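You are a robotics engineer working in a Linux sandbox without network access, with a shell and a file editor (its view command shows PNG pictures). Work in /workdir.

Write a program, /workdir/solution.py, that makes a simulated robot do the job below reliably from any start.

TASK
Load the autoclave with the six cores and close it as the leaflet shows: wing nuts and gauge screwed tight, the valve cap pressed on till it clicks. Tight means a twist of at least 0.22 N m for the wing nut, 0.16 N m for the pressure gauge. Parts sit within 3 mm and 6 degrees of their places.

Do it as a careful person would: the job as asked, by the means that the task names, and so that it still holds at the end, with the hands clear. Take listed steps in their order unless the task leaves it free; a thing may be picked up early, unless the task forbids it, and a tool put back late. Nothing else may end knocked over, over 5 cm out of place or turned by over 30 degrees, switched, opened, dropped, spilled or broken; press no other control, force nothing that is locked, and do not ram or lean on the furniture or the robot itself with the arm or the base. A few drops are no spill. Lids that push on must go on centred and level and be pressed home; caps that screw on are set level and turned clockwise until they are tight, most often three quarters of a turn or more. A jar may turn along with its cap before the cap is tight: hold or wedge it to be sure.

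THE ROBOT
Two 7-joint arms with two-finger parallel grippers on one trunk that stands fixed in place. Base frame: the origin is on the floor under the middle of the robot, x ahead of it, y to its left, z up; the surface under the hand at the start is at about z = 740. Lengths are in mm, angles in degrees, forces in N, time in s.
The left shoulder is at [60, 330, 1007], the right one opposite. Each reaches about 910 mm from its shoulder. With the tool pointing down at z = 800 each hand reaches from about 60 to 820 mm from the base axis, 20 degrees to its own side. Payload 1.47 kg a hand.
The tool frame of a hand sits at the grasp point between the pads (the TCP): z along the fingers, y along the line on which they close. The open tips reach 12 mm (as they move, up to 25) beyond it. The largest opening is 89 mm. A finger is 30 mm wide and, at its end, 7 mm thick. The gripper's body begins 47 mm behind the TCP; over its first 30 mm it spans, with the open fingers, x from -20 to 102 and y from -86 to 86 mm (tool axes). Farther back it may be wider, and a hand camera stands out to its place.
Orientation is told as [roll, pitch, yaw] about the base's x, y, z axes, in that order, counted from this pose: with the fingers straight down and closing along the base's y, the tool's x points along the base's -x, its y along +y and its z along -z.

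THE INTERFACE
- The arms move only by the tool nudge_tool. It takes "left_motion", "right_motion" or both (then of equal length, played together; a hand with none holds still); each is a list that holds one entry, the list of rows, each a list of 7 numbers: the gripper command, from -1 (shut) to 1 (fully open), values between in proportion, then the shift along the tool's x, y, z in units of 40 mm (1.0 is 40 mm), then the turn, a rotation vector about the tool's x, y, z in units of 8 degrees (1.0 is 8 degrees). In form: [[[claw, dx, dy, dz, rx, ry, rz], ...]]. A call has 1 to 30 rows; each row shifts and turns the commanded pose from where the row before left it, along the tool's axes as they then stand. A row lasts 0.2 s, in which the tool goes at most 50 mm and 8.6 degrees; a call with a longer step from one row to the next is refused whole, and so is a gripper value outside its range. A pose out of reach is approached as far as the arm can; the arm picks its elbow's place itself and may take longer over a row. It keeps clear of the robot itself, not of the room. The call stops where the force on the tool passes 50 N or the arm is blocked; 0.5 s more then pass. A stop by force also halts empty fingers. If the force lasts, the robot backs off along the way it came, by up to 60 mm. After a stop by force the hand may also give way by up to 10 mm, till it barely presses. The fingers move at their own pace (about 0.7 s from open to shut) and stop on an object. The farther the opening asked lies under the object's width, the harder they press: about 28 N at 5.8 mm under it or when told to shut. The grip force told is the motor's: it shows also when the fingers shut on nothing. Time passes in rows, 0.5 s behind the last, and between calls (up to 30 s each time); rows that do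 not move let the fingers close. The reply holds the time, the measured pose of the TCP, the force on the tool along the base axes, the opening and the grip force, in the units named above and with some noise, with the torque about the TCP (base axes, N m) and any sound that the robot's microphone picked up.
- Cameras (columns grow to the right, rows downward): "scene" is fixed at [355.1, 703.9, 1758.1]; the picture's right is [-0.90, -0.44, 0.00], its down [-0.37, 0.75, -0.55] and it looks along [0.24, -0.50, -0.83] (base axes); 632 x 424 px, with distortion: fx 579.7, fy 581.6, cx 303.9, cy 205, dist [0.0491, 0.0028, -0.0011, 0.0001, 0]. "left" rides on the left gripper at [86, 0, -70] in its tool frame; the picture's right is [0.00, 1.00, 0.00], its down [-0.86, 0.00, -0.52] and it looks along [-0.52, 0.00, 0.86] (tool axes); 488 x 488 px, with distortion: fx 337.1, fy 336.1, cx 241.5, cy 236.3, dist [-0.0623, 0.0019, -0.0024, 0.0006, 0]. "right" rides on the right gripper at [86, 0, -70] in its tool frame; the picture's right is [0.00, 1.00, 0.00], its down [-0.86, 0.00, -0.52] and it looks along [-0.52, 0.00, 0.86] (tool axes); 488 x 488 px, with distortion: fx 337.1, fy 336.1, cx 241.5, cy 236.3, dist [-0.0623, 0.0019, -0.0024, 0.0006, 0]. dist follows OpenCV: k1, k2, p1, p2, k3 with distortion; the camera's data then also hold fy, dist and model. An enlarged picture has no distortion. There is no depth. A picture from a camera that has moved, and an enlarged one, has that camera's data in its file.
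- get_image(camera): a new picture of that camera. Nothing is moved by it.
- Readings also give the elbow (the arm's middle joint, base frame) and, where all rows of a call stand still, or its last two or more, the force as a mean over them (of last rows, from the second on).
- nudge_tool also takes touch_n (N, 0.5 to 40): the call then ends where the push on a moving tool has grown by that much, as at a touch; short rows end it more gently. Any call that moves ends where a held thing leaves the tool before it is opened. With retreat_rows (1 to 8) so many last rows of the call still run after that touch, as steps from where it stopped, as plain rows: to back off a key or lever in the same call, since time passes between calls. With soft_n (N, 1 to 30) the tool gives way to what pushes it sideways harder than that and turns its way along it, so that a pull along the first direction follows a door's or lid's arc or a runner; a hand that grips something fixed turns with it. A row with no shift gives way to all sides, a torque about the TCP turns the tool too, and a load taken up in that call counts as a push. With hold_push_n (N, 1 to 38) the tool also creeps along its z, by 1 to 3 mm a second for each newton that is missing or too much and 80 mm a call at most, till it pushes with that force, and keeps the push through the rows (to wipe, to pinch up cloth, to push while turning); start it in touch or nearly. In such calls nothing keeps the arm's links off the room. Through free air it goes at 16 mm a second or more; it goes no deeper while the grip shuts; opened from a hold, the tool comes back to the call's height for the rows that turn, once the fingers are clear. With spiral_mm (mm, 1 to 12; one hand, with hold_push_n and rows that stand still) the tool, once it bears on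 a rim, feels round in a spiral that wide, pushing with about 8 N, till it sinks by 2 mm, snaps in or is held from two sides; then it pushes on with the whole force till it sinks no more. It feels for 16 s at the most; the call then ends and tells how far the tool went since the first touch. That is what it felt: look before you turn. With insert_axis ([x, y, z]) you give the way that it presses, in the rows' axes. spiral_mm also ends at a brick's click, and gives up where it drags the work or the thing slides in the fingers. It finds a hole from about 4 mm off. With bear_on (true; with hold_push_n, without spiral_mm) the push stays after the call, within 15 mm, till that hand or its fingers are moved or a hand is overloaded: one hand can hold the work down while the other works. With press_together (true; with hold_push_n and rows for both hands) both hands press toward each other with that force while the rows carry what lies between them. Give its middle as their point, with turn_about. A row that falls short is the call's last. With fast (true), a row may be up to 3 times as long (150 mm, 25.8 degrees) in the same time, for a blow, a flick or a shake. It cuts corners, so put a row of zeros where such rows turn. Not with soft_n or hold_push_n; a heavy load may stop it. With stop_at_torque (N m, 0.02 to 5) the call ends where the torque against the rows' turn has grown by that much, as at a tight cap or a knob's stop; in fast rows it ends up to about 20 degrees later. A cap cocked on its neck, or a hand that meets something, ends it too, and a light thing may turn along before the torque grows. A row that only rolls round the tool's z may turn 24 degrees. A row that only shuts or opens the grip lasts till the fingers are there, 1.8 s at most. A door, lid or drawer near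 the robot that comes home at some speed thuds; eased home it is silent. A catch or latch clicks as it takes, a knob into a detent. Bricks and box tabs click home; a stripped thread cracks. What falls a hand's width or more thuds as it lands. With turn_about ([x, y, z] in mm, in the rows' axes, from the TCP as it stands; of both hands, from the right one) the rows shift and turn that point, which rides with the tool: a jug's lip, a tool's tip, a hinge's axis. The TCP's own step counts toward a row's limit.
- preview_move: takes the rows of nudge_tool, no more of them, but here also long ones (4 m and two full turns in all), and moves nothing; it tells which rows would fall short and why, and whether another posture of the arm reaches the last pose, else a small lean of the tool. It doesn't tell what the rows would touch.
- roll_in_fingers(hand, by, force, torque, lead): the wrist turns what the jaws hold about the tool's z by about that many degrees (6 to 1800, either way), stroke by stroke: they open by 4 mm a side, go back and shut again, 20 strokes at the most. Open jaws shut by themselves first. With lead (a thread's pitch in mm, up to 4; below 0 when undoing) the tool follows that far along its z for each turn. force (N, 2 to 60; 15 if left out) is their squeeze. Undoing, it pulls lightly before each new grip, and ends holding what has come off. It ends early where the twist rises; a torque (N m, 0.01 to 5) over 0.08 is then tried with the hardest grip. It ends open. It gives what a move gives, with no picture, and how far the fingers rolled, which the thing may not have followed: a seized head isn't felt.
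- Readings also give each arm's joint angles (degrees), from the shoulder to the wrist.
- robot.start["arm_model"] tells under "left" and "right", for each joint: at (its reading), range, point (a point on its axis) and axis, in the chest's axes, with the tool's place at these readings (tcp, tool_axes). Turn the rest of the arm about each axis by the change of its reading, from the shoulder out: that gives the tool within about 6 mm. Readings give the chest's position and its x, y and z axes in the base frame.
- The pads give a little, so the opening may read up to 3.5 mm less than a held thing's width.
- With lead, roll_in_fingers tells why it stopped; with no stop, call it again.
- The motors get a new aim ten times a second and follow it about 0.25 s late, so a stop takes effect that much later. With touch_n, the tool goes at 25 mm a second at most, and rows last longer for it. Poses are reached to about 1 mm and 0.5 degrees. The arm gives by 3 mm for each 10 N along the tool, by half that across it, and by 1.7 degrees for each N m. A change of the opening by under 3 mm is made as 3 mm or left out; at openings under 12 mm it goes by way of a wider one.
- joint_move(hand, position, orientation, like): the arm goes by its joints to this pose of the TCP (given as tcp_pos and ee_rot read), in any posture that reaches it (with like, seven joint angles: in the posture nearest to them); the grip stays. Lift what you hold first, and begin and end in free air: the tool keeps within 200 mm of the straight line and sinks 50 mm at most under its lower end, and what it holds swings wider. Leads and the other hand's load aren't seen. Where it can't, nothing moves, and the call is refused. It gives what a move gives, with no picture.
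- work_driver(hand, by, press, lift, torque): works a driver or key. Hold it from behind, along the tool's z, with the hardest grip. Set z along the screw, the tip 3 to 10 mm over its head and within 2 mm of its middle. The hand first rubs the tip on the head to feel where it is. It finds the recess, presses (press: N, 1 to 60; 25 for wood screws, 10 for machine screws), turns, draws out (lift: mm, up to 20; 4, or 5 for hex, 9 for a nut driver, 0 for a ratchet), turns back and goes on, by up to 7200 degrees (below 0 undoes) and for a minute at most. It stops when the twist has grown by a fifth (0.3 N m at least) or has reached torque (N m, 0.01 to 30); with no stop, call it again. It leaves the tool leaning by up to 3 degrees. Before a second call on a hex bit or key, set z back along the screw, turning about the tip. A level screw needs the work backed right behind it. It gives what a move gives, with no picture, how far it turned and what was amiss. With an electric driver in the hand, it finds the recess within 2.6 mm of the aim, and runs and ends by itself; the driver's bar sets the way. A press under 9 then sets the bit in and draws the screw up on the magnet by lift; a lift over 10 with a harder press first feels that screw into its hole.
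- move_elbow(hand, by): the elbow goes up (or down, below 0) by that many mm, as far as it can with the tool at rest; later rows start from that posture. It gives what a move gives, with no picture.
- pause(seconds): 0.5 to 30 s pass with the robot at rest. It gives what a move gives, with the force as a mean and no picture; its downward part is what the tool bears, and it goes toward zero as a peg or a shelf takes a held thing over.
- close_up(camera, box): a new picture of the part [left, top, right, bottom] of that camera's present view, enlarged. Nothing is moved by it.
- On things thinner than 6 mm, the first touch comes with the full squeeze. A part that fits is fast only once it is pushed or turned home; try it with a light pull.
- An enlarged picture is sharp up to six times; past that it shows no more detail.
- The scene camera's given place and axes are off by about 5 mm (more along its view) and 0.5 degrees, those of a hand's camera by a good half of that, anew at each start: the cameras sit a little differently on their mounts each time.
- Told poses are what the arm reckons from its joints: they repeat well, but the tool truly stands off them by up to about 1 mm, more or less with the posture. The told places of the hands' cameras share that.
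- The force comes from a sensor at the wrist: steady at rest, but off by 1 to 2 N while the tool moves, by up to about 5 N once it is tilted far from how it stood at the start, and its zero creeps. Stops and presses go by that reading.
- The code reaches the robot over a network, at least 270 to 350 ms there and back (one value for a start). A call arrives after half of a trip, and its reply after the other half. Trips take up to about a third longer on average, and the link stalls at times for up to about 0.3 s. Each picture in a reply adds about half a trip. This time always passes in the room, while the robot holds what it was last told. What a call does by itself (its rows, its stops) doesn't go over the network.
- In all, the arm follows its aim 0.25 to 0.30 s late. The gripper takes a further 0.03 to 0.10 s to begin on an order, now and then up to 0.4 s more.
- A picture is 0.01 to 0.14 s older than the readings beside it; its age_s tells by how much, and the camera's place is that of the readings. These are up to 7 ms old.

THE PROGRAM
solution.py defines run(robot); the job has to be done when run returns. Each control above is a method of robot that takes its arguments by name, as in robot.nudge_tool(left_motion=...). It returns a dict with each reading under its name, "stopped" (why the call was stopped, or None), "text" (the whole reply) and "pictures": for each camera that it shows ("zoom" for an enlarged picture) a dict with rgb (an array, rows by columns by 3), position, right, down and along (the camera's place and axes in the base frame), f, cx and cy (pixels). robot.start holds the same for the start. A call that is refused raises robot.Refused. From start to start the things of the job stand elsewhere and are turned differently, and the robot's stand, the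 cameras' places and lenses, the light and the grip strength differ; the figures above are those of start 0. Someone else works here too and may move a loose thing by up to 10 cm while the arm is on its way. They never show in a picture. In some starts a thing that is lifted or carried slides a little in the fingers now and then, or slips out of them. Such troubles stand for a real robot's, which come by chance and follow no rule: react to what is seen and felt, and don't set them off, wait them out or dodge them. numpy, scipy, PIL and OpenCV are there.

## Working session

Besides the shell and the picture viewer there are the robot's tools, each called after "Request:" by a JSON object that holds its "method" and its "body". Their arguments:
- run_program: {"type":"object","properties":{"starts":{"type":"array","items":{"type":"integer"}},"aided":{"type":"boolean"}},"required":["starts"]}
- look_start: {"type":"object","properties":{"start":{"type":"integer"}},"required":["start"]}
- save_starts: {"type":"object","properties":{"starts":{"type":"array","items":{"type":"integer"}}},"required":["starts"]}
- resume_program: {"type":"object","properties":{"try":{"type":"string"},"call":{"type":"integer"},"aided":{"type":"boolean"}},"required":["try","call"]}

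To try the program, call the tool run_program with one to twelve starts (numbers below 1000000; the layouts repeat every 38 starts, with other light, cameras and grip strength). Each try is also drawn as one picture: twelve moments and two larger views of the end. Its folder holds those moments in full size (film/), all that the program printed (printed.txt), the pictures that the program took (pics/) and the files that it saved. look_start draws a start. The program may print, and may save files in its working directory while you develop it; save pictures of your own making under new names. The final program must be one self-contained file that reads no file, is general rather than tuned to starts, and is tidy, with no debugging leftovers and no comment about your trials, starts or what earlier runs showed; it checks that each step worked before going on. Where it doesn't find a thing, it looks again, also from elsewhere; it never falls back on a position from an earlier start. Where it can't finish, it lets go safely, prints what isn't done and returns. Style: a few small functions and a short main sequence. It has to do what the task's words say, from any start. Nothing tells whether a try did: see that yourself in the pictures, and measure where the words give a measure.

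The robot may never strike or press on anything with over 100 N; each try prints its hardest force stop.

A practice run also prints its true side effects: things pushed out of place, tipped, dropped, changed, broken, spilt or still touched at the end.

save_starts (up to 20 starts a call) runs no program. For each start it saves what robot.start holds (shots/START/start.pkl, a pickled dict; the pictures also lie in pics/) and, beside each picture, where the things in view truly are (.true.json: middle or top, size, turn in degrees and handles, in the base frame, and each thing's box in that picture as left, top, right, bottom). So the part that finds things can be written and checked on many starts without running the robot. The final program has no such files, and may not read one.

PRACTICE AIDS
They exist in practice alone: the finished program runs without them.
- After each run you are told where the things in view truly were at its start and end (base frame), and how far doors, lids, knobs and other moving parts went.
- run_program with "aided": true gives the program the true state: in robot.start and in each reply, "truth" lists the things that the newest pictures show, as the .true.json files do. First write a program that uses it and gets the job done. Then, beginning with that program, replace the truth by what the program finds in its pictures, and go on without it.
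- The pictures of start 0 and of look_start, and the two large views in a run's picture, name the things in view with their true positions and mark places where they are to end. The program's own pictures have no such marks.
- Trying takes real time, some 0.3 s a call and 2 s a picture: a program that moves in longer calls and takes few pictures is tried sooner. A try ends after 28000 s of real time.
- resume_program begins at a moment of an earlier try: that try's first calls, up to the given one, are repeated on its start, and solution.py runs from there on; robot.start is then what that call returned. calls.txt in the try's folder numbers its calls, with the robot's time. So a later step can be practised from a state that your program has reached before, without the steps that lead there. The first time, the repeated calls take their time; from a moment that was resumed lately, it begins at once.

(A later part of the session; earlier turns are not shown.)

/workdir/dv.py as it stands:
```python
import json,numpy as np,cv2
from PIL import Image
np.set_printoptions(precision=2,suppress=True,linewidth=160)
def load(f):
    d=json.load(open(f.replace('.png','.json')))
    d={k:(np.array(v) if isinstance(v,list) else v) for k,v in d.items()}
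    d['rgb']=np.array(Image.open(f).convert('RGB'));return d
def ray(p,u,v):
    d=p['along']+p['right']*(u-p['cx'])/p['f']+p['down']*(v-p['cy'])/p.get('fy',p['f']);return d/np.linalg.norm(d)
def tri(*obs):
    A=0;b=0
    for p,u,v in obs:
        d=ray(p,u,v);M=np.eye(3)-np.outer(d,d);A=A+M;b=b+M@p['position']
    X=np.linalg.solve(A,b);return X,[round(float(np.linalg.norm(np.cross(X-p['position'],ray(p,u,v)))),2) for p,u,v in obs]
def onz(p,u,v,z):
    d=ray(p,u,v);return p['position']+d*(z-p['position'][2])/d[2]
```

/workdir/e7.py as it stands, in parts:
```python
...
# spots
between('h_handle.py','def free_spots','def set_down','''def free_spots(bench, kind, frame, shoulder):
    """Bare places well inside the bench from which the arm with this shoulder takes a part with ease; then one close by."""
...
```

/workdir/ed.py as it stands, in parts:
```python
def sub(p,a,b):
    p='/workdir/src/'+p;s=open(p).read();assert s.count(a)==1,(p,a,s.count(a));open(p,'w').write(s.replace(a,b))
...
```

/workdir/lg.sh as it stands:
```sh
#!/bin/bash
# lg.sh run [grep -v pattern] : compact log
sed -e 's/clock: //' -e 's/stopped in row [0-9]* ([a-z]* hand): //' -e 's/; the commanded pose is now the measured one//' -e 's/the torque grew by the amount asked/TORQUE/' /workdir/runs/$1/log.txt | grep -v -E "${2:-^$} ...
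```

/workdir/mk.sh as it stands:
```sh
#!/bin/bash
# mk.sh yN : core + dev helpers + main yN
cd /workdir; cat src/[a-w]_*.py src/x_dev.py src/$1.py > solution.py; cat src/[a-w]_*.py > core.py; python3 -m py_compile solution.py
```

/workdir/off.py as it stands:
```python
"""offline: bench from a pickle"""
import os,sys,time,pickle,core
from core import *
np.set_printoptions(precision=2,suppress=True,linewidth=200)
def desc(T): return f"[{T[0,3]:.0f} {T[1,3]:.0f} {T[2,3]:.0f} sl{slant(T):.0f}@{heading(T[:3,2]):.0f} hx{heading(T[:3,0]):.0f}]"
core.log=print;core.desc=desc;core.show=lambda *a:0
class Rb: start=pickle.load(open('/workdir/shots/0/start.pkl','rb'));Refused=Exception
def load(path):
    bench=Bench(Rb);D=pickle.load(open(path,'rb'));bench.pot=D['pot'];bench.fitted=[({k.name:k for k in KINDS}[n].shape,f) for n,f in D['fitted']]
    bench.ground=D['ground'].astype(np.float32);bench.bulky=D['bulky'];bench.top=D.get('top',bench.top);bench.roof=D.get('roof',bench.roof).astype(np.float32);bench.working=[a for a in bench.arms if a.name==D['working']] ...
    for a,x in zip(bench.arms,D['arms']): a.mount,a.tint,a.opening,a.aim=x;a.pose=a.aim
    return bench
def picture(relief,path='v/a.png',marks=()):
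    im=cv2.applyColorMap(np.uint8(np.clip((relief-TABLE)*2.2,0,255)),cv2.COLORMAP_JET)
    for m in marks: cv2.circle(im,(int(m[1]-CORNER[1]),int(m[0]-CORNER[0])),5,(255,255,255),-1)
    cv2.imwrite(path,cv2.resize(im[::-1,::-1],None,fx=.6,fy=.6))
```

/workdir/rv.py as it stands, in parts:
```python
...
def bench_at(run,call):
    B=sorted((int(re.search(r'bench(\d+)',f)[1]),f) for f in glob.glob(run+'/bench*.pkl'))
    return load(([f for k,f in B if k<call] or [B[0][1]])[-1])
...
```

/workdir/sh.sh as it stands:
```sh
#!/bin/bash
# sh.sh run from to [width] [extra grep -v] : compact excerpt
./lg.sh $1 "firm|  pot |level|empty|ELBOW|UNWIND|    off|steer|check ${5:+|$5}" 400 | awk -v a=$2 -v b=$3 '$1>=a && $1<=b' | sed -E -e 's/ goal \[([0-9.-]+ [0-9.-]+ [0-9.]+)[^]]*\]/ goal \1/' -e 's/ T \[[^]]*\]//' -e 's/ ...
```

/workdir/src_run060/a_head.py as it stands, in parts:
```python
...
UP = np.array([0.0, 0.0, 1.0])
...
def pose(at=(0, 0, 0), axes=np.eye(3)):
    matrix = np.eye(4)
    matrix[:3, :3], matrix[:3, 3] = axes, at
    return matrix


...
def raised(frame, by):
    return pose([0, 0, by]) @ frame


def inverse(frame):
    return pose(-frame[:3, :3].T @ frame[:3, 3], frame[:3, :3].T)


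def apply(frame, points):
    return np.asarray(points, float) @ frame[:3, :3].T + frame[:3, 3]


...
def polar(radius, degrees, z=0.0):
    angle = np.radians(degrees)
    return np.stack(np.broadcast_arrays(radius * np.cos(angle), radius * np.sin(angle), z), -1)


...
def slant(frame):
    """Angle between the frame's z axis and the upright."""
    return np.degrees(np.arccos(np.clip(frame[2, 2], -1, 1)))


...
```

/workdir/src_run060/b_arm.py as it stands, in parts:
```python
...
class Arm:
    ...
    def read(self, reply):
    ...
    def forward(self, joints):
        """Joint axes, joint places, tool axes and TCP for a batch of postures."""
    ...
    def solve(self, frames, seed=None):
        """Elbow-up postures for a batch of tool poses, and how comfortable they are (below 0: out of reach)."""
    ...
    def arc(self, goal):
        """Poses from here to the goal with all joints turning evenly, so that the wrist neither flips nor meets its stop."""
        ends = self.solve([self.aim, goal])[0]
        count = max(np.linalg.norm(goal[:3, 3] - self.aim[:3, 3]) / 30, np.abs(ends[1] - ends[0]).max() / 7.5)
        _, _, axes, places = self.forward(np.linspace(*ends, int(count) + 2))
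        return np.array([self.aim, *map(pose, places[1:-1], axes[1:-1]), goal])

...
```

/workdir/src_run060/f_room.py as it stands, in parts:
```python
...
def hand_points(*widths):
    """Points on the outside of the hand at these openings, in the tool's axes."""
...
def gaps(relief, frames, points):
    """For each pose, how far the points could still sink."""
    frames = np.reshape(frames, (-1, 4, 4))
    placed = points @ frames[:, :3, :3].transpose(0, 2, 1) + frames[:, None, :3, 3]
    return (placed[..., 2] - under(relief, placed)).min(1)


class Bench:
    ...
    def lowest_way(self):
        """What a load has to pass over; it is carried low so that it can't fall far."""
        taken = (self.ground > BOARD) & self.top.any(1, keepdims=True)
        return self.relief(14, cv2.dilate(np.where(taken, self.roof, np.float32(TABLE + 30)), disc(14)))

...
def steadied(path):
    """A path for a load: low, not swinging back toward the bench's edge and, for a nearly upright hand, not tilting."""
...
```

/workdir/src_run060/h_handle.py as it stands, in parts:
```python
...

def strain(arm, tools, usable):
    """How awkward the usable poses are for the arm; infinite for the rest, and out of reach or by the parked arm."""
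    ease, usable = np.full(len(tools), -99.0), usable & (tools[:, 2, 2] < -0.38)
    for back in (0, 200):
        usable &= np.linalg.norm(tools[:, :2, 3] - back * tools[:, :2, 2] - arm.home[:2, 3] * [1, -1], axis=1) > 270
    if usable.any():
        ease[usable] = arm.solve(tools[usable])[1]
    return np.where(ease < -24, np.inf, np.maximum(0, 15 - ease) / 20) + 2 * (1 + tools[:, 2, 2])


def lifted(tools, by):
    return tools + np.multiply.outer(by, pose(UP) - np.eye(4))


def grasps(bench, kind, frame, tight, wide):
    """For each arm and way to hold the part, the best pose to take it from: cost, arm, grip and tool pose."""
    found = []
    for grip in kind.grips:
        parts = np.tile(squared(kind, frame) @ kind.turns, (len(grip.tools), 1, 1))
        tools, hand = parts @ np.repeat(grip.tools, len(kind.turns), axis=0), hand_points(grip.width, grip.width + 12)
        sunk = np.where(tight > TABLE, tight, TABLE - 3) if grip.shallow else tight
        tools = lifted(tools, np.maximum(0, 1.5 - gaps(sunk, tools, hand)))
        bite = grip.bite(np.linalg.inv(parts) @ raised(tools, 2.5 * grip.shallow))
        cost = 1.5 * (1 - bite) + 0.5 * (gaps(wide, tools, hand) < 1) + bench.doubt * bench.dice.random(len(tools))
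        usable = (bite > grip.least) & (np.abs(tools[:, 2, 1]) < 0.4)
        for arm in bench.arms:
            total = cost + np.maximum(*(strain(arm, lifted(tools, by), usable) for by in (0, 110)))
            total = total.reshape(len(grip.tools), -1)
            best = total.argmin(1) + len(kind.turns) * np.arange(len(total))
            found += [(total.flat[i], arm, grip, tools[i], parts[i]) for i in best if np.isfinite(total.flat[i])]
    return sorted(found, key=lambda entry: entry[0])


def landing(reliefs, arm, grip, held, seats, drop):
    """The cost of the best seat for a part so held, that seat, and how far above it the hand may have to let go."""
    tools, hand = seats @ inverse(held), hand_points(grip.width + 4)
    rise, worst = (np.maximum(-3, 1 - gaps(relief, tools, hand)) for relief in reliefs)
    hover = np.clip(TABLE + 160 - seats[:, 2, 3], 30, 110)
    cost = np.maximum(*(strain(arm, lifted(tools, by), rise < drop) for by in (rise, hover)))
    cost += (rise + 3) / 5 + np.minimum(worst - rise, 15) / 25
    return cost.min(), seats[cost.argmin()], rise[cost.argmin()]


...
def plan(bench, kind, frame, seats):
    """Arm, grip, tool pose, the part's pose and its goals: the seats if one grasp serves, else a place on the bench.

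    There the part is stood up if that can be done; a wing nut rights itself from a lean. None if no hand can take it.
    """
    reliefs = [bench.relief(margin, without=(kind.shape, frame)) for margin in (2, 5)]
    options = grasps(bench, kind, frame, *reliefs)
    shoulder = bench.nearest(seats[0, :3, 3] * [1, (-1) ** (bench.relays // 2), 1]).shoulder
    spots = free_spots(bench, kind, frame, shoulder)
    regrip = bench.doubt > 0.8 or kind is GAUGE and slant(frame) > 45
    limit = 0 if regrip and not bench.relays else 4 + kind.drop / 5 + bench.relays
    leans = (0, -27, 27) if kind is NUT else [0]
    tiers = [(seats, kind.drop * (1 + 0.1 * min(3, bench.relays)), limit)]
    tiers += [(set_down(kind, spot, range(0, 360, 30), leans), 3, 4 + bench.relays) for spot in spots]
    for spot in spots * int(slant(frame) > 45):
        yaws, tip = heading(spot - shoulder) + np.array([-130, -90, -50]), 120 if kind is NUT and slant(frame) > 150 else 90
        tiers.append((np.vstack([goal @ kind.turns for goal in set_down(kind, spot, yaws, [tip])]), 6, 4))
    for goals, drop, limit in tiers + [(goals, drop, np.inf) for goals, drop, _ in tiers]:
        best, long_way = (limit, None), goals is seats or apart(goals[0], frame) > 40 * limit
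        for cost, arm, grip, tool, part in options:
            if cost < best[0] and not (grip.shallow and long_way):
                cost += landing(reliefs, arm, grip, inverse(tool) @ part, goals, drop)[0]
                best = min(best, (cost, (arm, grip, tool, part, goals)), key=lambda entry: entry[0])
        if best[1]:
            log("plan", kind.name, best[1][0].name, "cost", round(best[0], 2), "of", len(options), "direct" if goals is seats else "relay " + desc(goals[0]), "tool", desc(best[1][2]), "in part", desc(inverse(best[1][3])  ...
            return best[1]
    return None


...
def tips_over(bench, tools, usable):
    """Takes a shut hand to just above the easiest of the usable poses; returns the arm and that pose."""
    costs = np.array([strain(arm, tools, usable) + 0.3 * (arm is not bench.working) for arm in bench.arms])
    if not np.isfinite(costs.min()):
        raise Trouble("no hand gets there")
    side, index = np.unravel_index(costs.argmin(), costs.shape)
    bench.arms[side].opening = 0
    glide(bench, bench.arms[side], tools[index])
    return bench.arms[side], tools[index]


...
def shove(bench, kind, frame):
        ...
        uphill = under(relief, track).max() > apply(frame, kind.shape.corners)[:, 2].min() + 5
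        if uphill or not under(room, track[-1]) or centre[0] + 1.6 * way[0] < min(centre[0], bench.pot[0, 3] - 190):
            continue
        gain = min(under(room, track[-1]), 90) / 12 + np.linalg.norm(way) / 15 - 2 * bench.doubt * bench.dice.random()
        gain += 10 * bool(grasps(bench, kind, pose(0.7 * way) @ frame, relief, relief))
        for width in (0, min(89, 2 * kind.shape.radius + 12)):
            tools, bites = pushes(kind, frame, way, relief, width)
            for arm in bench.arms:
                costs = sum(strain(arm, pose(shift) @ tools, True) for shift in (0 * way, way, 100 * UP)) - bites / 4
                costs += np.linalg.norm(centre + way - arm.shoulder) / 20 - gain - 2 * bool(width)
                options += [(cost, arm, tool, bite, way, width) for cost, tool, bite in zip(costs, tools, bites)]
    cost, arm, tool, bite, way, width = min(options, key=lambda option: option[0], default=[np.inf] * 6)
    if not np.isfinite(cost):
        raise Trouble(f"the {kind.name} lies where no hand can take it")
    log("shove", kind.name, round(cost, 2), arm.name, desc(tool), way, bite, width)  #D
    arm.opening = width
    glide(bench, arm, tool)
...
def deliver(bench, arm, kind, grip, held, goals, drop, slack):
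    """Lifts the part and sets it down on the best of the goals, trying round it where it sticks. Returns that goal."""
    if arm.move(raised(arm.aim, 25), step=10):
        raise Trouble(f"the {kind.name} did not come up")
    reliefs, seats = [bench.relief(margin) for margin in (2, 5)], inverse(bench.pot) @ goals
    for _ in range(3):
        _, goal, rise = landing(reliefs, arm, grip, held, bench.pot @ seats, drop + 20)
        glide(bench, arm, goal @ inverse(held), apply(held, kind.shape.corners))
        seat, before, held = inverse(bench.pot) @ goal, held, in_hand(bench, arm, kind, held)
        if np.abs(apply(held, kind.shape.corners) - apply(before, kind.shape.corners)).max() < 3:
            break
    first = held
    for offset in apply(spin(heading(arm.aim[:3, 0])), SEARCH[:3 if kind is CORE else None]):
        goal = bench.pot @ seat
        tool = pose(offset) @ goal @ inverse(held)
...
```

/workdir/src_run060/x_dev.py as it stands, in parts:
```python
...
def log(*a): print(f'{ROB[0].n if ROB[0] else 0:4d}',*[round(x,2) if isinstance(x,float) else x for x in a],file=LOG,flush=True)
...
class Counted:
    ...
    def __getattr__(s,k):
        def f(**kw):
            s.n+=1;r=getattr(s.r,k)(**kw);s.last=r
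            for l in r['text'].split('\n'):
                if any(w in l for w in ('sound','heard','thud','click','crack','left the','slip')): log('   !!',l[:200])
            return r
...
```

```bash
cd /workdir && grep -l "leant" runs/0[45-6]*/log.txt; grep -h "leant\|was blocked" runs/0[456]*/log.txt | cut -c1-330; sed -n 1,40p rv.py; sed -n 1262,1267p runs/060_start27/calls.txt
```

```text
runs/060_start116/log.txt
runs/060_start27/log.txt
1265   set: rise -3.0 gap 4.4 part [524.2 220.4 744.4 sl0.5@64 hx-149.9] goal [525.0 220.0 740.0 sl0.0@-128 hx-150.0] right [532.9 205.3 792.2 sl125.3@119 hx121.9] err [0. 0. 0.] w 50.2 F [ 1.7  3.5 -0.8] T [-0.31  0.07  0.22] clock: 2781.5 the right forearm leant on something, up to 12 N stopped in row 12 (right hand): TOUCH
1265   down left [730.3 -190.5 790.8 sl120.9@-6 hx-2.7] err [0. 0. 0.] w 62.3 F [-0.9  0.3  0.4] T [ 0.03  0.04 -0.04] clock: 2811.5 the left wrist leant on something, up to 31 N stopped in row 5 (left hand): the arm was blocked (hand on something outside); the commanded pose is now the measured one
"""views of a finished whole run"""
from off import *
import glob,re
from dv import load as pic
core.drawn=lambda *a,**k:0
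def P(s):
    m=re.search(r'\[(\S+) (\S+) (\S+) sl(\S+)@(\S+) hx(\S+)\]',s);x,y,z,sl,at,hx=map(float,m.groups())
    return pose([x,y,z],turn(polar(sl,at+90)))@spin(hx)
def bench_at(run,call):
    B=sorted((int(re.search(r'bench(\d+)',f)[1]),f) for f in glob.glob(run+'/bench*.pkl'))
    return load(([f for k,f in B if k<call] or [B[0][1]])[-1])
def views_at(run,call,n,b,side,width=89):
    calls=[int(l.split()[0]) for l in open(run+'/calls.txt') if 'close_up' in l]
    F=sorted(glob.glob(f'{run}/pics/*_zoom.png'),key=lambda x:int(x.split('/')[-1].split('_')[0]))
    i=max(k for k,c in enumerate(calls) if c<=call);V=[];a=b.arms[side];a.width=width
    for f in [F[i-k] for k in n]:
        p=pic(f);a.pose=pose(p['position'],np.column_stack([p['right'],p['down'],p['along']]))@inverse(CAMERA);V.append(View(p,a,b.things()))
    return V
1262 2803.7 s close_up
1263 2805.1 s nudge_tool
1264 2809.1 s nudge_tool
1265 2811.5 s nudge_tool
1266 2812.6 s nudge_tool
1267 2813.7 s nudge_tool
```

```bash
cd /workdir && ./mk.sh y9 && cat > t34.py <<'E'
from rv import *
np.set_printoptions(precision=0,suppress=True,linewidth=200)
for run,side,at,sl,az,hx in (('runs/060_start27',0,[730.3,-190.5,790.8],120.9,-6,-2.7),('runs/060_start116',1,[532.9,205.3,792.2],125.3,119,121.9)):
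    b=bench_at(run,1265);a=b.arms[side]
    # tool axes: z from slant/azimuth, x with heading hx
    z=polar(np.sin(np.radians(sl)),az,np.cos(np.radians(sl)));h=polar(1,hx);x=h-UP*(h@z)/z[2];x/=np.linalg.norm(x)
    T=pose(at,np.column_stack([x,np.cross(z,x),z]))
    j,e=a.solve(T);ax,pts,_,_=a.forward(j)
    print(run,'pot',b.pot[:3,3],'joints',j,e);print(pts[0]);print('in tool',apply(inverse(T),pts[0]))
    for s in np.linspace(0,1,6):
        p=pts[0,5]+(pts[0,3]-pts[0,5])*s;q=p-b.pot[:3,3];print('  forearm',s,p,'r',np.hypot(*q[:2]).round(),'dz',q[2].round())
    for back in (100,150,200,250,300):
        q=apply(T,[0,0,-back])-b.pot[:3,3];print('  tool',back,'r',np.hypot(*q[:2]).round(),'dz',q[2].round())
E
python3 t34.py; grep -n "ELBOW\|UNWIND" runs/060_start116/log.txt | awk '$2>1200 && $2<1300' | cut -c1-200; ./sh.sh 060_start116 1240 1285 200
```

```text
runs/060_start27 pot [447. -41. 840.] joints [[ 43.  77.  -2.  43. -75.  30.  98.]] [15.]
[[  60.  330. 1007.]
 [  60.  330. 1007.]
 [ 269.  136. 1075.]
 [ 280.  130. 1024.]
 [ 532.  -94.  924.]
 [ 532.  -94.  924.]
 [ 602. -177.  868.]]
in tool [[-171. -453. -730.]
 [-171. -453. -730.]
 [  -1. -277. -569.]
 [ -39. -273. -533.]
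 [  10.  -75. -247.]
 [  10.  -75. -247.]
 [   0.    0. -150.]]
  forearm 0.0 [532. -94. 924.] r 100.0 dz 85.0
  forearm 0.2 [481. -49. 944.] r 35.0 dz 105.0
  forearm 0.4 [431.  -4. 964.] r 40.0 dz 125.0
  forearm 0.6000000000000001 [380.  40. 984.] r 105.0 dz 145.0
  forearm 0.8 [ 330.   85. 1004.] r 172.0 dz 165.0
  forearm 1.0 [ 280.  130. 1024.] r 239.0 dz 184.0
  tool 100 r 243.0 dz 3.0
  tool 150 r 207.0 dz 28.0
  tool 200 r 174.0 dz 54.0
  tool 250 r 146.0 dz 80.0
  tool 300 r 126.0 dz 105.0
runs/060_start116 pot [499.  10. 840.] joints [[  34.   62.    1.   63.   61.   66. -119.]] [31.]
[[  60. -330. 1007.]
 [  60. -330. 1007.]
 [ 275. -186. 1144.]
 [ 295. -171. 1097.]
 [ 562.   14.  963.]
 [ 562.   14.  963.]
 [ 592.   98.  879.]]
in tool [[  57. -672. -319.]
 [  57. -672. -319.]
 [ 173. -410. -380.]
 [ 137. -387. -351.]
 [  37.  -67. -247.]
 [  37.  -67. -247.]
 [   0.   -0. -150.]]
  forearm 0.0 [562.  14. 963.] r 63.0 dz 123.0
  forearm 0.2 [508. -23. 990.] r 34.0 dz 150.0
  forearm 0.4 [ 455.  -60. 1017.] r 82.0 dz 177.0
  forearm 0.6000000000000001 [ 402.  -97. 1044.] r 144.0 dz 204.0
  forearm 0.8 [ 348. -134. 1070.] r 208.0 dz 231.0
  forearm 1.0 [ 295. -171. 1097.] r 273.0 dz 257.0
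  tool 100 r 144.0 dz 10.0
  tool 150 r 129.0 dz 39.0
  tool 200 r 125.0 dz 68.0
  tool 250 r 134.0 dz 97.0
  tool 300 r 154.0 dz 126.0
1245 inspect gauge [ 547. -352.64 751. ] score 0.82 [514.5 -354.6 751.0 sl90.0@-0 hx90.0]
1248 fit [513.7 -358.1 758.7 sl89.9@5 hx95.1] 0.84
1248 plan gauge right cost 1.45 of 162 relay [525.0 220.0 740.0 sl0.0@0 hx0.0] tool [561.5 -353.8 776.2 sl145.1@-175 hx5.1] in part [0.0 17.4 48.0 sl125.0@-90 hx-90.0]
1251 hover [513.5 -358.9 759.3 sl90.7@6 hx96.3] 0.93
1254 miss [ 0.03 -0.61 -0.29]
1255 shut right [561.4 -354.4 776.4 sl145.0@-174 hx5.1] err [ 0.13 -0.51 0.11] w 50.2 F [ 1.62 -0.69 1.23] 2760.3
1259 in hand [-29.0 -1.1 41.9 sl125.0@2 hx-88.6] 0.9
1263 miss [-0.05 -0.12 0.04]
1265 miss [-1.05 1.48 9.44]
1265 set: rise -3.0 gap 4.4 part [524.2 220.4 744.4 sl0.5@64 hx-149.9] goal 525.0 220.0 740.0 right [532.9 205.3 792.2 sl125.3@119 hx121.9] w 50.2 F [ 1.7 3.5 -0.8] 2781.5 the right forearm leant on s
1268 in hand [-29.6 0.0 41.7 sl124.7@-0 hx-90.1] 0.9
1270 miss [-0.16 0.65 6.17]
1270 set: rise -3.0 gap 1.2 part [525.8 218.7 741.2 sl0.1@67 hx-149.6] goal 525.0 220.0 740.0 right [534.7 203.8 789.3 sl124.8@121 hx120.1] w 50.2 F [3. 1.8 0.5] 2788.9 TOUCH
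1279 inspect gauge [525. 220. 775.5] score 0.78 [528.0 220.0 740.0 sl0.0@0 hx30.0]
1282 fit [528.1 219.5 739.8 sl0.5@96 hx30.2] 0.96
1282 plan gauge left cost 0.0 of 137 direct tool [528.1 219.5 797.8 sl180.0@0 hx-59.8] in part [0.0 0.0 58.1 sl180.0@0 hx-90.0]
1285 hover [528.4 219.6 739.3 sl0.7@121 hx30.2] 0.97
```

```bash
cd /workdir && cat > t35.py <<'E'
from rv import *
np.set_printoptions(precision=0,suppress=True,linewidth=200)
def tool(s):
    m=re.search(r'\[(\S+) (\S+) (\S+) sl(\S+)@(\S+) hx(\S+)\]',s);x,y,z,sl,az,hx=map(float,m.groups())
    zz=polar(np.sin(np.radians(sl)),az,np.cos(np.radians(sl)));h=polar(1,hx);xx=h-UP*(h@zz)/zz[2];xx/=np.linalg.norm(xx)
    return pose([x,y,z],np.column_stack([xx,np.cross(zz,xx),zz]))
R=[]
for run in sorted(glob.glob('runs/050_*')+glob.glob('runs/059_*')+glob.glob('runs/060_*')):
    b=bench_at(run,300);kind=''
    E=[]
    for l in open(run+'/log.txt'):
        m=re.search(r' (plan|shove) (.*?) (left|right|[\d.-]+) ',l)
        if m: kind=m[2]
        m=re.search(r'(shut|set:|down|shoved).*? (left|right) (\[[^\]]*\])',l)
        if m: E.append((l.split()[0],kind,m[1],m[2],tool(m[3])))
    for s,a in zip(('left','right'),b.arms):
        e=[x for x in E if x[3]==s]
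        if not e: continue
        j,_=a.solve([x[4] for x in e]);pts=a.forward(j)[1]
        d=np.linalg.norm(np.linspace(pts[:,3],pts[:,5],12)-b.pot[:3,3],axis=2).min(0)
        R+=[(round(dd),run[5:],*x[:4],round(slant(x[4])),round(float(pts[i,5,2]))) for i,(dd,x) in enumerate(zip(d,e))]
R.sort()
print(len(R),np.percentile([r[0] for r in R],[0,1,2,5,10,25,50]))
for r in R[:40]: print(r)
print('lowest wrists',sorted(R,key=lambda r:r[-1])[:6])
E
python3 t35.py
```

```text
2048 [108. 184. 205. 228. 236. 271. 309.]
(108, '060_start25', '1316', 'gauge', 'shut', 'left', 135, 911)
(110, '060_start27', '1265', 'gauge', 'down', 'left', 121, 924)
(130, '060_start26', '931', 'wing nut', 'shoved', 'right', 140, 939)
(138, '060_start116', '1265', 'gauge', 'set:', 'right', 125, 963)
(139, '060_start116', '1270', 'gauge', 'set:', 'right', 125, 959)
(144, '059_start84', '694', 'wing nut', 'set:', 'right', 137, 977)
(145, '060_start122', '660', 'wing nut', 'set:', 'right', 138, 978)
(145, '060_start23', '699', 'wing nut', 'set:', 'right', 117, 928)
(152, '060_start23', '834', 'wing nut', 'set:', 'right', 118, 930)
(154, '059_start78', '1265', 'gauge', 'set:', 'right', 135, 984)
(164, '059_start78', '909', 'wing nut', 'shut', 'left', 135, 955)
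(165, '059_start95', '1411', 'gauge', 'shut', 'right', 135, 935)
(165, '060_start116', '1060', 'wing nut', 'shut', 'left', 135, 955)
(171, '050_start57', '1374', 'gauge', 'shut', 'right', 144, 947)
(177, '059_start84', '992', 'wing nut', 'set:', 'left', 116, 942)
(177, '059_start95', '1456', 'gauge', 'shut', 'right', 140, 952)
(178, '059_start91', '855', 'wing nut', 'set:', 'right', 137, 937)
(179, '060_start27', '360', 'core', 'shut', 'right', 170, 1002)
(180, '060_start23', '666', 'wing nut', 'set:', 'right', 146, 988)
(184, '059_start94', '441', 'lid', 'shut', 'left', 150, 952)
(184, '060_start132', '486', 'lid', 'shut', 'left', 150, 952)
(184, '060_start21', '951', 'wing nut', 'shut', 'left', 160, 984)
(185, '050_start56', '529', 'lid', 'shut', 'left', 150, 952)
(187, '060_start24', '1054', 'wing nut', 'set:', 'left', 160, 977)
(188, '060_start22', '695', 'wing nut', 'shut', 'left', 145, 990)
(188, '060_start27', '987', 'wing nut', 'set:', 'left', 170, 1009)
(192, '060_start122', '878', 'wing nut', 'set:', 'left', 170, 1008)
(194, '050_start42', '1248', 'gauge', 'shut', 'right', 160, 1000)
(196, '060_start27', '1294', 'gauge', 'shut', 'right', 135, 965)
(197, '050_start50', '461', 'core', 'shut', 'left', 170, 1014)
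(197, '050_start6', '470', 'core', 'shut', 'left', 164, 988)
(197, '060_start22', '1260', 'gauge', 'set:', 'right', 135, 1002)
(198, '059_start81', '1003', 'wing nut', 'shut', 'left', 145, 1007)
(200, '050_start38', '343', 'core', 'shut', 'left', 170, 1002)
(200, '059_start90', '182', 'core', 'shut', 'right', 170, 1023)
(200, '060_start23', '1060', 'wing nut', 'shut', 'left', 180, 1018)
(200, '060_start23', '824', 'wing nut', 'shut', 'right', 171, 1001)
(201, '050_start6', '261', 'core', 'set:', 'left', 164, 987)
(202, '060_start131', '88', 'carrier', 'shut', 'left', 160, 1034)
(202, '060_start24', '209', 'core', 'shut', 'right', 170, 1020)
lowest wrists [(108, '060_start25', '1316', 'gauge', 'shut', 'left', 135, 911), (272, '050_start1', '358', 'core', 'shut', 'left', 122, 921), (110, '060_start27', '1265', 'gauge', 'down', 'left', 121, 924), (220, '059_start94', '1254', 'gauge', 'shut', 'left', 122, 926), (145, '060_start23', '699', 'wing nut', 'set:', 'right', 117, 928), (341, '050_start1', '1429', 'gauge', 'shut', 'right', 125, 928)]
```

```bash
cd /workdir && cat > t36.py <<'E'
from rv import *
np.set_printoptions(precision=0,suppress=True,linewidth=200)
def tool(s):
    m=re.search(r'\[(\S+) (\S+) (\S+) sl(\S+)@(\S+) hx(\S+)\]',s);x,y,z,sl,az,hx=map(float,m.groups())
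    zz=polar(np.sin(np.radians(sl)),az,np.cos(np.radians(sl)));h=polar(1,hx);xx=h-UP*(h@zz)/zz[2];xx/=np.linalg.norm(xx)
    return pose([x,y,z],np.column_stack([xx,np.cross(zz,xx),zz]))
R=[]
for run in sorted(glob.glob('runs/059_*')+glob.glob('runs/060_*')):
    kind='';src=None;b=None
    for l in open(run+'/log.txt'):
        m=re.search(r' (plan|shove) (.*?) (left|right|[\d.-]+) ',l)
        if m: kind=m[2]
        m=re.search(r'(shut|set:).*? (left|right) (\[[^\]]*\])',l)
        if not m: continue
        T=tool(m[3])
        if m[1]=='shut': src=T;continue
        if src is None or max(slant(src),0)>165 and slant(T)>165: src=None;continue
        b=bench_at(run,int(l.split()[0]));a=b.arms[m[2]=='right'];a.aim=raised(src,25)
        relief=b.lowest_way();points=np.vstack([hand_points(0,40),[[0,0,45]]])
        path=steadied(a.arc(T))
        for _ in range(2):
            level = path[:, 2, 3] + np.maximum(0, 12 - gaps(relief, path, points))
            level = np.maximum.reduce([level, np.append(level[1:], 0), np.append(0, level[:-1])])
            path[:, 2, 3] = np.minimum(np.maximum.accumulate(level), np.maximum.accumulate(level[::-1])[::-1])
        dist=lambda F:np.linalg.norm(np.linspace(*a.forward(a.solve(F)[0])[1][:,[3,5]].transpose(1,0,2),12)-b.pot[:3,3],axis=2).min(0)
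        R.append((round(dist(path).min()),dist([src,T]).round().tolist(),run[5:],l.split()[0],kind));src=None
R.sort()
print(len(R))
for r in R[:16]: print(r)
E
python3 t36.py
```

```text
160
(172, [228.0, 145.0], '060_start23', '699', 'wing nut')
(180, [201.0, 152.0], '060_start23', '834', 'wing nut')
(182, [109.0, 369.0], '060_start25', '1331', 'gauge')
(195, [220.0, 382.0], '059_start94', '1264', 'gauge')
(202, [235.0, 390.0], '060_start132', '1289', 'gauge')
(208, [427.0, 178.0], '059_start91', '855', 'wing nut')
(209, [165.0, 280.0], '059_start78', '917', 'wing nut')
(210, [166.0, 294.0], '060_start116', '1067', 'wing nut')
(211, [276.0, 177.0], '059_start84', '992', 'wing nut')
(211, [339.0, 143.0], '059_start84', '694', 'wing nut')
(211, [339.0, 146.0], '060_start122', '660', 'wing nut')
(220, [213.0, 256.0], '059_start93', '107', 'carrier')
(220, [367.0, 180.0], '060_start23', '666', 'wing nut')
(221, [356.0, 198.0], '060_start22', '1260', 'gauge')
(223, [413.0, 139.0], '060_start116', '1265', 'gauge')
(225, [178.0, 321.0], '059_start95', '1469', 'gauge')
```

```bash
cd /workdir && python3 - <<'E'
from ed import *
sub('h_handle.py','''def strain(arm, tools, usable):
    """How awkward the usable poses are for the arm; infinite for the rest, and out of reach or by the parked arm."""
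    ease, usable = np.full(len(tools), -99.0), usable & (tools[:, 2, 2] < -0.38)
    for back in (0, 200):
        usable &= np.linalg.norm(tools[:, :2, 3] - back * tools[:, :2, 2] - arm.home[:2, 3] * [1, -1], axis=1) > 270
    if usable.any():
        ease[usable] = arm.solve(tools[usable])[1]
    return np.where(ease < -24, np.inf, np.maximum(0, 15 - ease) / 20) + 2 * (1 + tools[:, 2, 2])
''','''def strain(bench, arm, tools, usable):
    """How awkward the usable poses are for the arm.

    Infinite for the rest, and for poses out of reach, by the parked arm or with the forearm low over the pot.
    """
    cost, usable = np.full(len(tools), np.inf), usable & (tools[:, 2, 2] < -0.38)
    for back in (0, 200):
        usable &= np.linalg.norm(tools[:, :2, 3] - back * tools[:, :2, 2] - arm.home[:2, 3] * [1, -1], axis=1) > 270
    if usable.any():
        joints, ease = arm.solve(tools[usable])
        places = arm.forward(joints)[1]
        off = np.linalg.norm(np.linspace(places[:, 3], places[:, 5], 12) - bench.pot[:3, 3], axis=2).min(0)
        cost[usable] = np.where((ease < -24) | (off < 150), np.inf, np.maximum(0, 15 - ease) / 20 + np.maximum(0, 200 - off) / 15)
    return cost + 2 * (1 + tools[:, 2, 2])
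''')
sub('h_handle.py','strain(arm, lifted(tools, by), usable)','strain(bench, arm, lifted(tools, by), usable)')
sub('h_handle.py','def landing(reliefs, arm,','def landing(bench, reliefs, arm,')
sub('h_handle.py','strain(arm, lifted(tools, by), rise < drop)','strain(bench, arm, lifted(tools, by), rise < drop)')
sub('h_handle.py','cost += landing(reliefs,','cost += landing(bench, reliefs,')
sub('h_handle.py','rise = landing(reliefs,','rise = landing(bench, reliefs,')
sub('h_handle.py','strain(arm, tools, usable) + 0.3','strain(bench, arm, tools, usable) + 0.3')
sub('h_handle.py','strain(arm, pose(shift) @ tools, True)','strain(bench, arm, pose(shift) @ tools, True)')
sub('x_dev.py',"'left the','slip')","'left the','slip','leant','lean')")
E
./mk.sh y9; grep -n "strain(\|landing(" src/[a-w]_*.py | cut -c1-120; sed -n 1,30p off.py
python3 mont.py v/a.png 4 0.5 runs/060_start21/0186_check*core.jpg runs/060_start25/0192_check*core.jpg runs/060_start131/0183_check*core.jpg runs/060_start23/0952_check*.jpg
```

```text
src/h_handle.py:15:def strain(bench, arm, tools, usable):
src/h_handle.py:47:            total = cost + np.maximum(*(strain(bench, arm, lifted(tools, by), usable) for by in (0, 1
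src/h_handle.py:54:def landing(bench, reliefs, arm, grip, held, seats, drop):
src/h_handle.py:59:    cost = np.maximum(*(strain(bench, arm, lifted(tools, by), rise < drop) for by in (rise, hover)))
src/h_handle.py:106:                cost += landing(bench, reliefs, arm, grip, inverse(tool) @ part, goals, drop)[0]
src/h_handle.py:161:    costs = np.array([strain(bench, arm, tools, usable) + 0.3 * (arm is not bench.working) for arm i
src/h_handle.py:219:                costs = sum(strain(bench, arm, pose(shift) @ tools, True) for shift in (0 * way, way
src/h_handle.py:303:        _, goal, rise = landing(bench, reliefs, arm, grip, held, bench.pot @ seats, drop + 20)
"""offline: bench from a pickle"""
import os,sys,time,pickle,core
from core import *
np.set_printoptions(precision=2,suppress=True,linewidth=200)
def desc(T): return f"[{T[0,3]:.0f} {T[1,3]:.0f} {T[2,3]:.0f} sl{slant(T):.0f}@{heading(T[:3,2]):.0f} hx{heading(T[:3,0]):.0f}]"
core.log=print;core.desc=desc;core.show=lambda *a:0
class Rb: start=pickle.load(open('/workdir/shots/0/start.pkl','rb'));Refused=Exception
def load(path):
    bench=Bench(Rb);D=pickle.load(open(path,'rb'));bench.pot=D['pot'];bench.fitted=[({k.name:k for k in KINDS}[n].shape,f) for n,f in D['fitted']]
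    bench.ground=D['ground'].astype(np.float32);bench.bulky=D['bulky'];bench.top=D.get('top',bench.top);bench.roof=D.get('roof',bench.roof).astype(np.float32);bench.working=[a for a in bench.arms if a.name==D['working']][0]
    for a,x in zip(bench.arms,D['arms']): a.mount,a.tint,a.opening,a.aim=x;a.pose=a.aim
    return bench
def picture(relief,path='v/a.png',marks=()):
    im=cv2.applyColorMap(np.uint8(np.clip((relief-TABLE)*2.2,0,255)),cv2.COLORMAP_JET)
    for m in marks: cv2.circle(im,(int(m[1]-CORNER[1]),int(m[0]-CORNER[0])),5,(255,255,255),-1)
    cv2.imwrite(path,cv2.resize(im[::-1,::-1],None,fx=.6,fy=.6))
```

View /workdir/v/a.png

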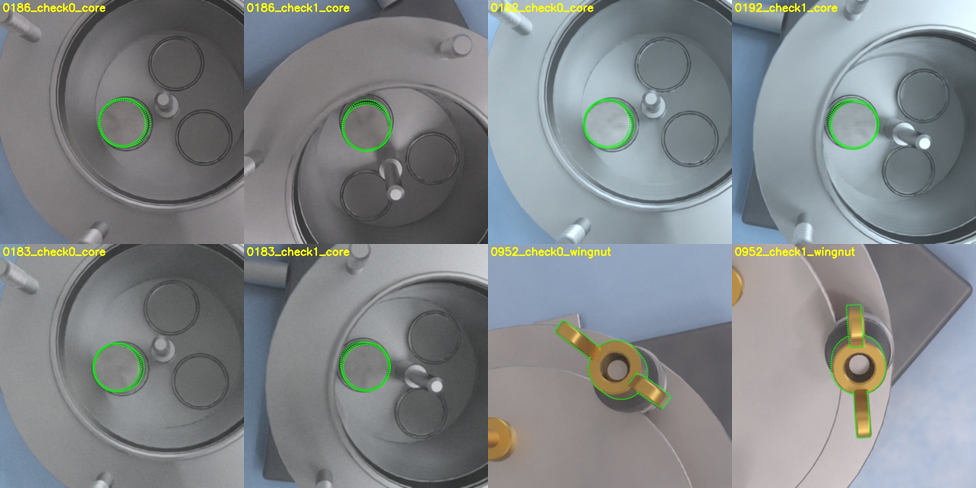

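```bash
cd /workdir && for x in "21 135 187" "25 140 193" "131 135 184"; do set -- $x; echo == $1; awk -v a=$2 -v b=$3 '$1>=a && $1<=b' runs/060_start$1/log.txt | grep -E "set:|check|level|empty|tray|coaxed|in hand|plan" | sed -E -e 's/ seat \[[^]]*\]//' -e 's/ T \[.*//' -e 's/ goal .* (left|right) / \1 /' | cut -c1-210; done
```

```text
== 21
 141   set: rise 12.3 gap 6.1 part [627.0 11.8 770.1 sl0.1@88 hx-178.4] left [609.3 10.3 811.2 sl170.1@3 hx1.6] err [0. 0. 0.] w 27.9 F [-1.4  0.5  2. ]
 161     level [27.7 0.1 -75.6 sl0.1@-117 hx2.0] 0.6 loose [0.64, 0.59, 0.58, 0.71, 0.64, 0.61, 0.6, 0.62, 0.57, 0.73, 0.63, 0.56]
 161   check core [29.4 -3.4 -74.4 sl11.5@106 hx0.2] 0.73
 161     empty 0.45 toppled 0.53
 161   tray [0.5 -0.1 -80.0 sl0.0@0 hx-0.2] -> [0.6 -0.1 -80.0 sl0.1@-171 hx-0.3] 0.91 core in tray [28.83 -3.14  5.6 ]
 166   coaxed left [623.5 13.2 813.7 sl170.8@-3 hx-0.5] err [-0.86 -2.03 -3.3 ] w 0.0 F [-1.  -2.6  5.6]
 171   coaxed left [624.2 11.1 814.0 sl170.7@-2 hx-0.8] err [-0.26 -3.33 -4.7 ] w 0.0 F [-0.6 -2.7  5.1]
 176   coaxed left [623.7 12.3 813.9 sl170.7@-3 hx-0.5] err [ 0.04 -3.03 -2.4 ] w 0.0 F [-0.5 -3.2  5.5]
 186     level [28.0 2.1 -75.5 sl0.1@-139 hx3.0] 0.59 loose [0.65, 0.55, 0.62, 0.64, 0.62, 0.64, 0.59, 0.6, 0.58, 0.79, 0.62, 0.64]
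 186   check core [28.0 2.1 -75.5 sl0.1@-139 hx3.0] 0.59
 186     empty 0.25 toppled 0.48
 186   tray [0.6 -0.1 -80.0 sl0.1@-171 hx-0.3] -> [1.0 1.8 -80.0 sl0.1@176 hx0.3] 0.91 core in tray [26.98  0.14  4.53]
== 25
 146   set: rise 11.2 gap 4.1 part [576.1 62.5 768.4 sl0.2@155 hx-178.0] left [561.2 62.2 810.7 sl175.8@9 hx2.0] err [0. 0. 0.] w 27.5 F [ 0.3 -0.3  0.3]
 167     level [26.6 2.0 -76.2 sl0.1@-31 hx2.1] 0.63 loose [0.63, 0.61, 0.61, 0.73, 0.64, 0.63, 0.63, 0.6, 0.62, 0.65, 0.62, 0.62]
 167   check core [25.9 -1.5 -76.6 sl10.8@72 hx1.7] 0.73
 167     empty 0.51 toppled 0.54
 167   tray [-0.6 1.9 -80.0 sl0.0@0 hx0.2] -> [-0.7 1.9 -80.0 sl0.1@143 hx0.1] 0.9 core in tray [26.56 -3.5   3.36]
 172   coaxed left [575.9 61.5 814.1 sl170.7@-2 hx0.3] err [-0.98 -4.42 -0.1 ] w 0.0 F [-5.1 -5.   5.2]
 177   coaxed left [575.0 62.8 814.0 sl171.1@-1 hx0.2] err [-1.18 -3.12  0.2 ] w 0.0 F [-3.3 -3.2  5.4]
 182   coaxed left [575.6 61.4 814.3 sl170.8@-4 hx0.1] err [-1.08 -4.02  0.2 ] w 0.0 F [-4.1 -3.9  5. ]
 192     level [29.4 3.0 -75.6 sl0.0@132 hx3.7] 0.61 loose [0.61, 0.64, 0.62, 0.73, 0.59, 0.6, 0.62, 0.64, 0.75, 0.75, 0.6, 0.62]
 192   check core [29.4 3.0 -75.6 sl0.0@132 hx3.7] 0.61
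 192     empty 0.48 toppled 0.49
 192   tray [-0.7 1.9 -80.0 sl0.1@143 hx0.1] -> [1.4 1.6 -80.1 sl0.1@138 hx2.6] 0.91 core in tray [27.94  0.08  4.39]
== 131
 135   in hand [8.4 -0.7 43.5 sl169.8@1 hx-179.8] -> [7.1 1.2 43.4 sl169.8@0 hx-179.8] 0.76
 146   set: rise 13.0 gap 5.7 part [576.5 9.1 769.8 sl0.5@47 hx-178.1] left [562.1 10.1 811.4 sl170.2@-0 hx2.2] err [0. 0. 0.] w 27.8 F [-0.3  0.4 -0.3]
 160     level [27.5 -1.3 -77.7 sl0.0@-175 hx-1.7] 0.61 loose [0.62, 0.61, 0.76, 0.69, 0.61, 0.62, 0.6, 0.62, 0.6, 0.62, 0.62, 0.59]
 160   check core [25.7 -2.5 -75.9 sl7.8@37 hx-0.1] 0.76
 160     empty 0.47 toppled 0.53
 160   tray [0.6 -0.2 -80.0 sl0.0@0 hx-0.6] -> [0.6 -0.1 -80.0 sl0.1@104 hx-0.6] 0.88 core in tray [25.17 -2.04  4.1 ]
 165   coaxed left [573.8 7.5 814.1 sl171.1@-2 hx-1.0] err [-4.06 -3.98  3.5 ] w 0.0 F [-8.1 -0.2  4.7]
 169   coaxed left [573.6 6.8 813.6 sl170.9@-3 hx-1.2] err [-4.28 -3.95 -0.1 ] w 0.0 F [-11.    0.4   6.6]
 173   coaxed left [572.7 6.9 813.4 sl171.5@-2 hx-0.9] err [-5.28 -3.85 -0.1 ] w 0.0 F [-11.7   1.4   6. ]
 183     level [30.1 -1.1 -75.8 sl0.2@122 hx-2.1] 0.58 loose [0.65, 0.64, 0.65, 0.57, 0.61, 0.63, 0.6, 0.64, 0.66, 0.62, 0.61, 0.62]
 183   check core [30.1 -1.1 -75.8 sl0.2@122 hx-2.1] 0.58
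 183     empty 0.47 toppled 0.49
 183   tray [0.6 -0.1 -80.0 sl0.1@104 hx-0.6] -> [2.0 -0.0 -80.1 sl0.1@115 hx-1.1] 0.87 core in tray [28.14 -0.55  4.25]
```

```bash
cd /workdir && cat > t37.py <<'E'
import re,glob
for d in sorted(glob.glob('runs/04[1-9]_*')+glob.glob('runs/050_*')+glob.glob('runs/059_*')+glob.glob('runs/060_*')):
    try: L=open(d+'/log.txt').read().split('\n')
    except: continue
    lev=None;out=None;tr=False
    for i,l in enumerate(L):
        if 'TROUBLE' in l: tr=True
        m=re.search(r'level \[(\S+) (\S+) (\S+) .*?\] (\S+) loose',l)
        if m: lev=(l.split()[0],m[1],m[2],m[3],m[4])
        m=re.search(r'check core \[(\S+) (\S+) (\S+) sl(\S+)@(\S+) .*seat \[(\S+) (\S+) (\S+) .* (\S+)$',l)
        if m:
            v=lev if lev and lev[0]==l.split()[0] else None
            off=lambda x,y:round(((float(x)-float(m[6]))**2+(float(y)-float(m[7]))**2)**.5,1)
            s=f"{l.split()[0]} "+(f"level off {off(v[1],v[2])} dz {float(v[3])-float(m[8]):.1f} {v[4]} | " if v else '')+f"off {off(m[1],m[2])} dz {float(m[3])-float(m[8]):.1f} sl {m[4]} {m[9]}"
            if out: print('     after',s,'coax z',zs);out=None
            elif 5<float(m[4])<25 and not tr: print(d[5:],'low' if float(m[8])<-60 else 'UP',s);out=1;zs=[]
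            tr=False
        m=re.search(r'coaxed \S+ \[\S+ \S+ (\S+)',l)
        if m and out: zs.append(float(m[1]))
E
python3 t37.py
```

```text
041_start40 low 155 level off 0.1 dz 0.8 0.54 | off 3.7 dz 0.2 sl 9.5 0.74
     after 180 level off 2.3 dz 0.6 0.6 | off 2.3 dz 0.6 sl 0.2 0.6 coax z [814.1, 814.0, 814.1]
045_start18 low 205 level off 1.7 dz -1.8 0.56 | off 4.5 dz -0.1 sl 9.5 0.72
     after 230 level off 3.3 dz -1.5 0.51 | off 0.3 dz -0.2 sl 9.6 0.68 coax z [814.7, 814.3, 814.6]
046_start11 low 158 level off 1.5 dz -0.5 0.62 | off 3.6 dz 0.0 sl 8.9 0.77
     after 169 level off 1.6 dz -0.3 0.6 | off 3.7 dz -0.5 sl 8.7 0.78 coax z []
047_start10 low 198 level off 1.1 dz -1.8 0.64 | off 3.3 dz -1.1 sl 6.5 0.8
     after 225 off 3.2 dz -0.1 sl 0.1 0.92 coax z [813.9, 813.8, 813.8]
047_start5 low 165 level off 0.2 dz 0.0 0.55 | off 2.9 dz 0.4 sl 8.8 0.72
     after 191 level off 2.1 dz 0.4 0.58 | off 2.1 dz 0.4 sl 0.1 0.58 coax z [813.6, 813.1, 813.0]
050_start41 low 198 level off 1.3 dz -0.7 0.58 | off 3.1 dz -0.5 sl 7.0 0.79
     after 227 off 4.7 dz 0.2 sl 0.3 0.9 coax z [814.1, 814.1, 814.0]
050_start42 low 205 level off 1.1 dz -1.8 0.64 | off 2.6 dz -1.4 sl 5.1 0.82
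     after 233 level off 1.5 dz -10.9 0.42 | off 1.5 dz -10.9 sl 0.0 0.42 coax z []
050_start50 low 208 level off 1.2 dz -0.5 0.54 | off 3.6 dz -0.5 sl 8.1 0.67
     after 237 level off 4.2 dz 0.2 0.88 | off 4.2 dz 0.2 sl 0.1 0.88 coax z [813.9, 814.0, 814.0]
050_start6 low 208 level off 0.8 dz -1.6 0.7 | off 3.0 dz -1.0 sl 7.0 0.79
     after 235 off 5.0 dz 0.0 sl 0.2 0.93 coax z [814.4, 813.9, 813.9]
059_start123 low 156 level off 0.8 dz -0.1 0.62 | off 3.8 dz -0.7 sl 12.1 0.75
     after 167 level off 0.6 dz -0.3 0.62 | off 0.6 dz -0.3 sl 0.0 0.62 coax z []
059_start123 low 211 level off 1.1 dz -1.4 0.55 | off 2.7 dz -0.6 sl 6.2 0.81
     after 239 level off 3.8 dz 0.1 0.83 | off 3.8 dz 0.1 sl 0.1 0.83 coax z [814.5, 814.1, 814.3]
059_start84 low 164 level off 0.9 dz -0.5 0.58 | off 3.5 dz 0.5 sl 9.4 0.69
     after 189 off 2.8 dz -0.4 sl 0.0 0.9 coax z [814.1, 814.1]
059_start86 low 210 level off 1.2 dz -1.5 0.54 | off 2.8 dz -1.1 sl 7.4 0.78
     after 238 level off 3.2 dz 0.3 0.9 | off 3.2 dz 0.3 sl 0.1 0.9 coax z [813.8, 813.7, 813.9]
059_start91 low 207 level off 0.8 dz -1.9 0.62 | off 2.8 dz -1.0 sl 7.1 0.78
     after 235 off 3.8 dz 0.2 sl 0.1 0.92 coax z [814.7, 814.8, 814.5]
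059_start93 low 221 level off 1.3 dz -0.3 0.53 | off 2.6 dz 0.3 sl 6.5 0.71
     after 249 level off 3.1 dz 0.3 0.89 | off 3.1 dz 0.3 sl 0.1 0.89 coax z [813.5, 813.4, 813.7]
060_start131 low 160 level off 1.4 dz -1.7 0.61 | off 3.6 dz 0.1 sl 7.8 0.76
     after 183 level off 1.6 dz 0.2 0.58 | off 1.6 dz 0.2 sl 0.2 0.58 coax z [814.1, 813.6, 813.4]
060_start21 low 161 level off 0.9 dz 0.4 0.6 | off 3.3 dz 1.6 sl 11.5 0.73
     after 186 level off 2.4 dz 0.5 0.59 | off 2.4 dz 0.5 sl 0.1 0.59 coax z [813.7, 814.0, 813.9]
060_start21 low 237 level off 0.7 dz -1.6 0.73 | off 2.7 dz -0.9 sl 6.5 0.82
     after 265 off 1.1 dz 0.2 sl 0.1 0.9 coax z [814.2, 813.9, 814.1]
060_start25 low 167 level off 0.9 dz -0.2 0.63 | off 3.8 dz -0.6 sl 10.8 0.73
     after 192 level off 2.2 dz 0.4 0.61 | off 2.2 dz 0.4 sl 0.0 0.61 coax z [814.1, 814.0, 814.3]
060_start25 low 232 level off 1.1 dz -1.2 0.56 | off 2.7 dz -0.7 sl 6.0 0.81
     after 259 level off 1.3 dz 0.0 0.85 | off 1.3 dz 0.0 sl 0.2 0.85 coax z [814.6, 814.0, 814.4]
```

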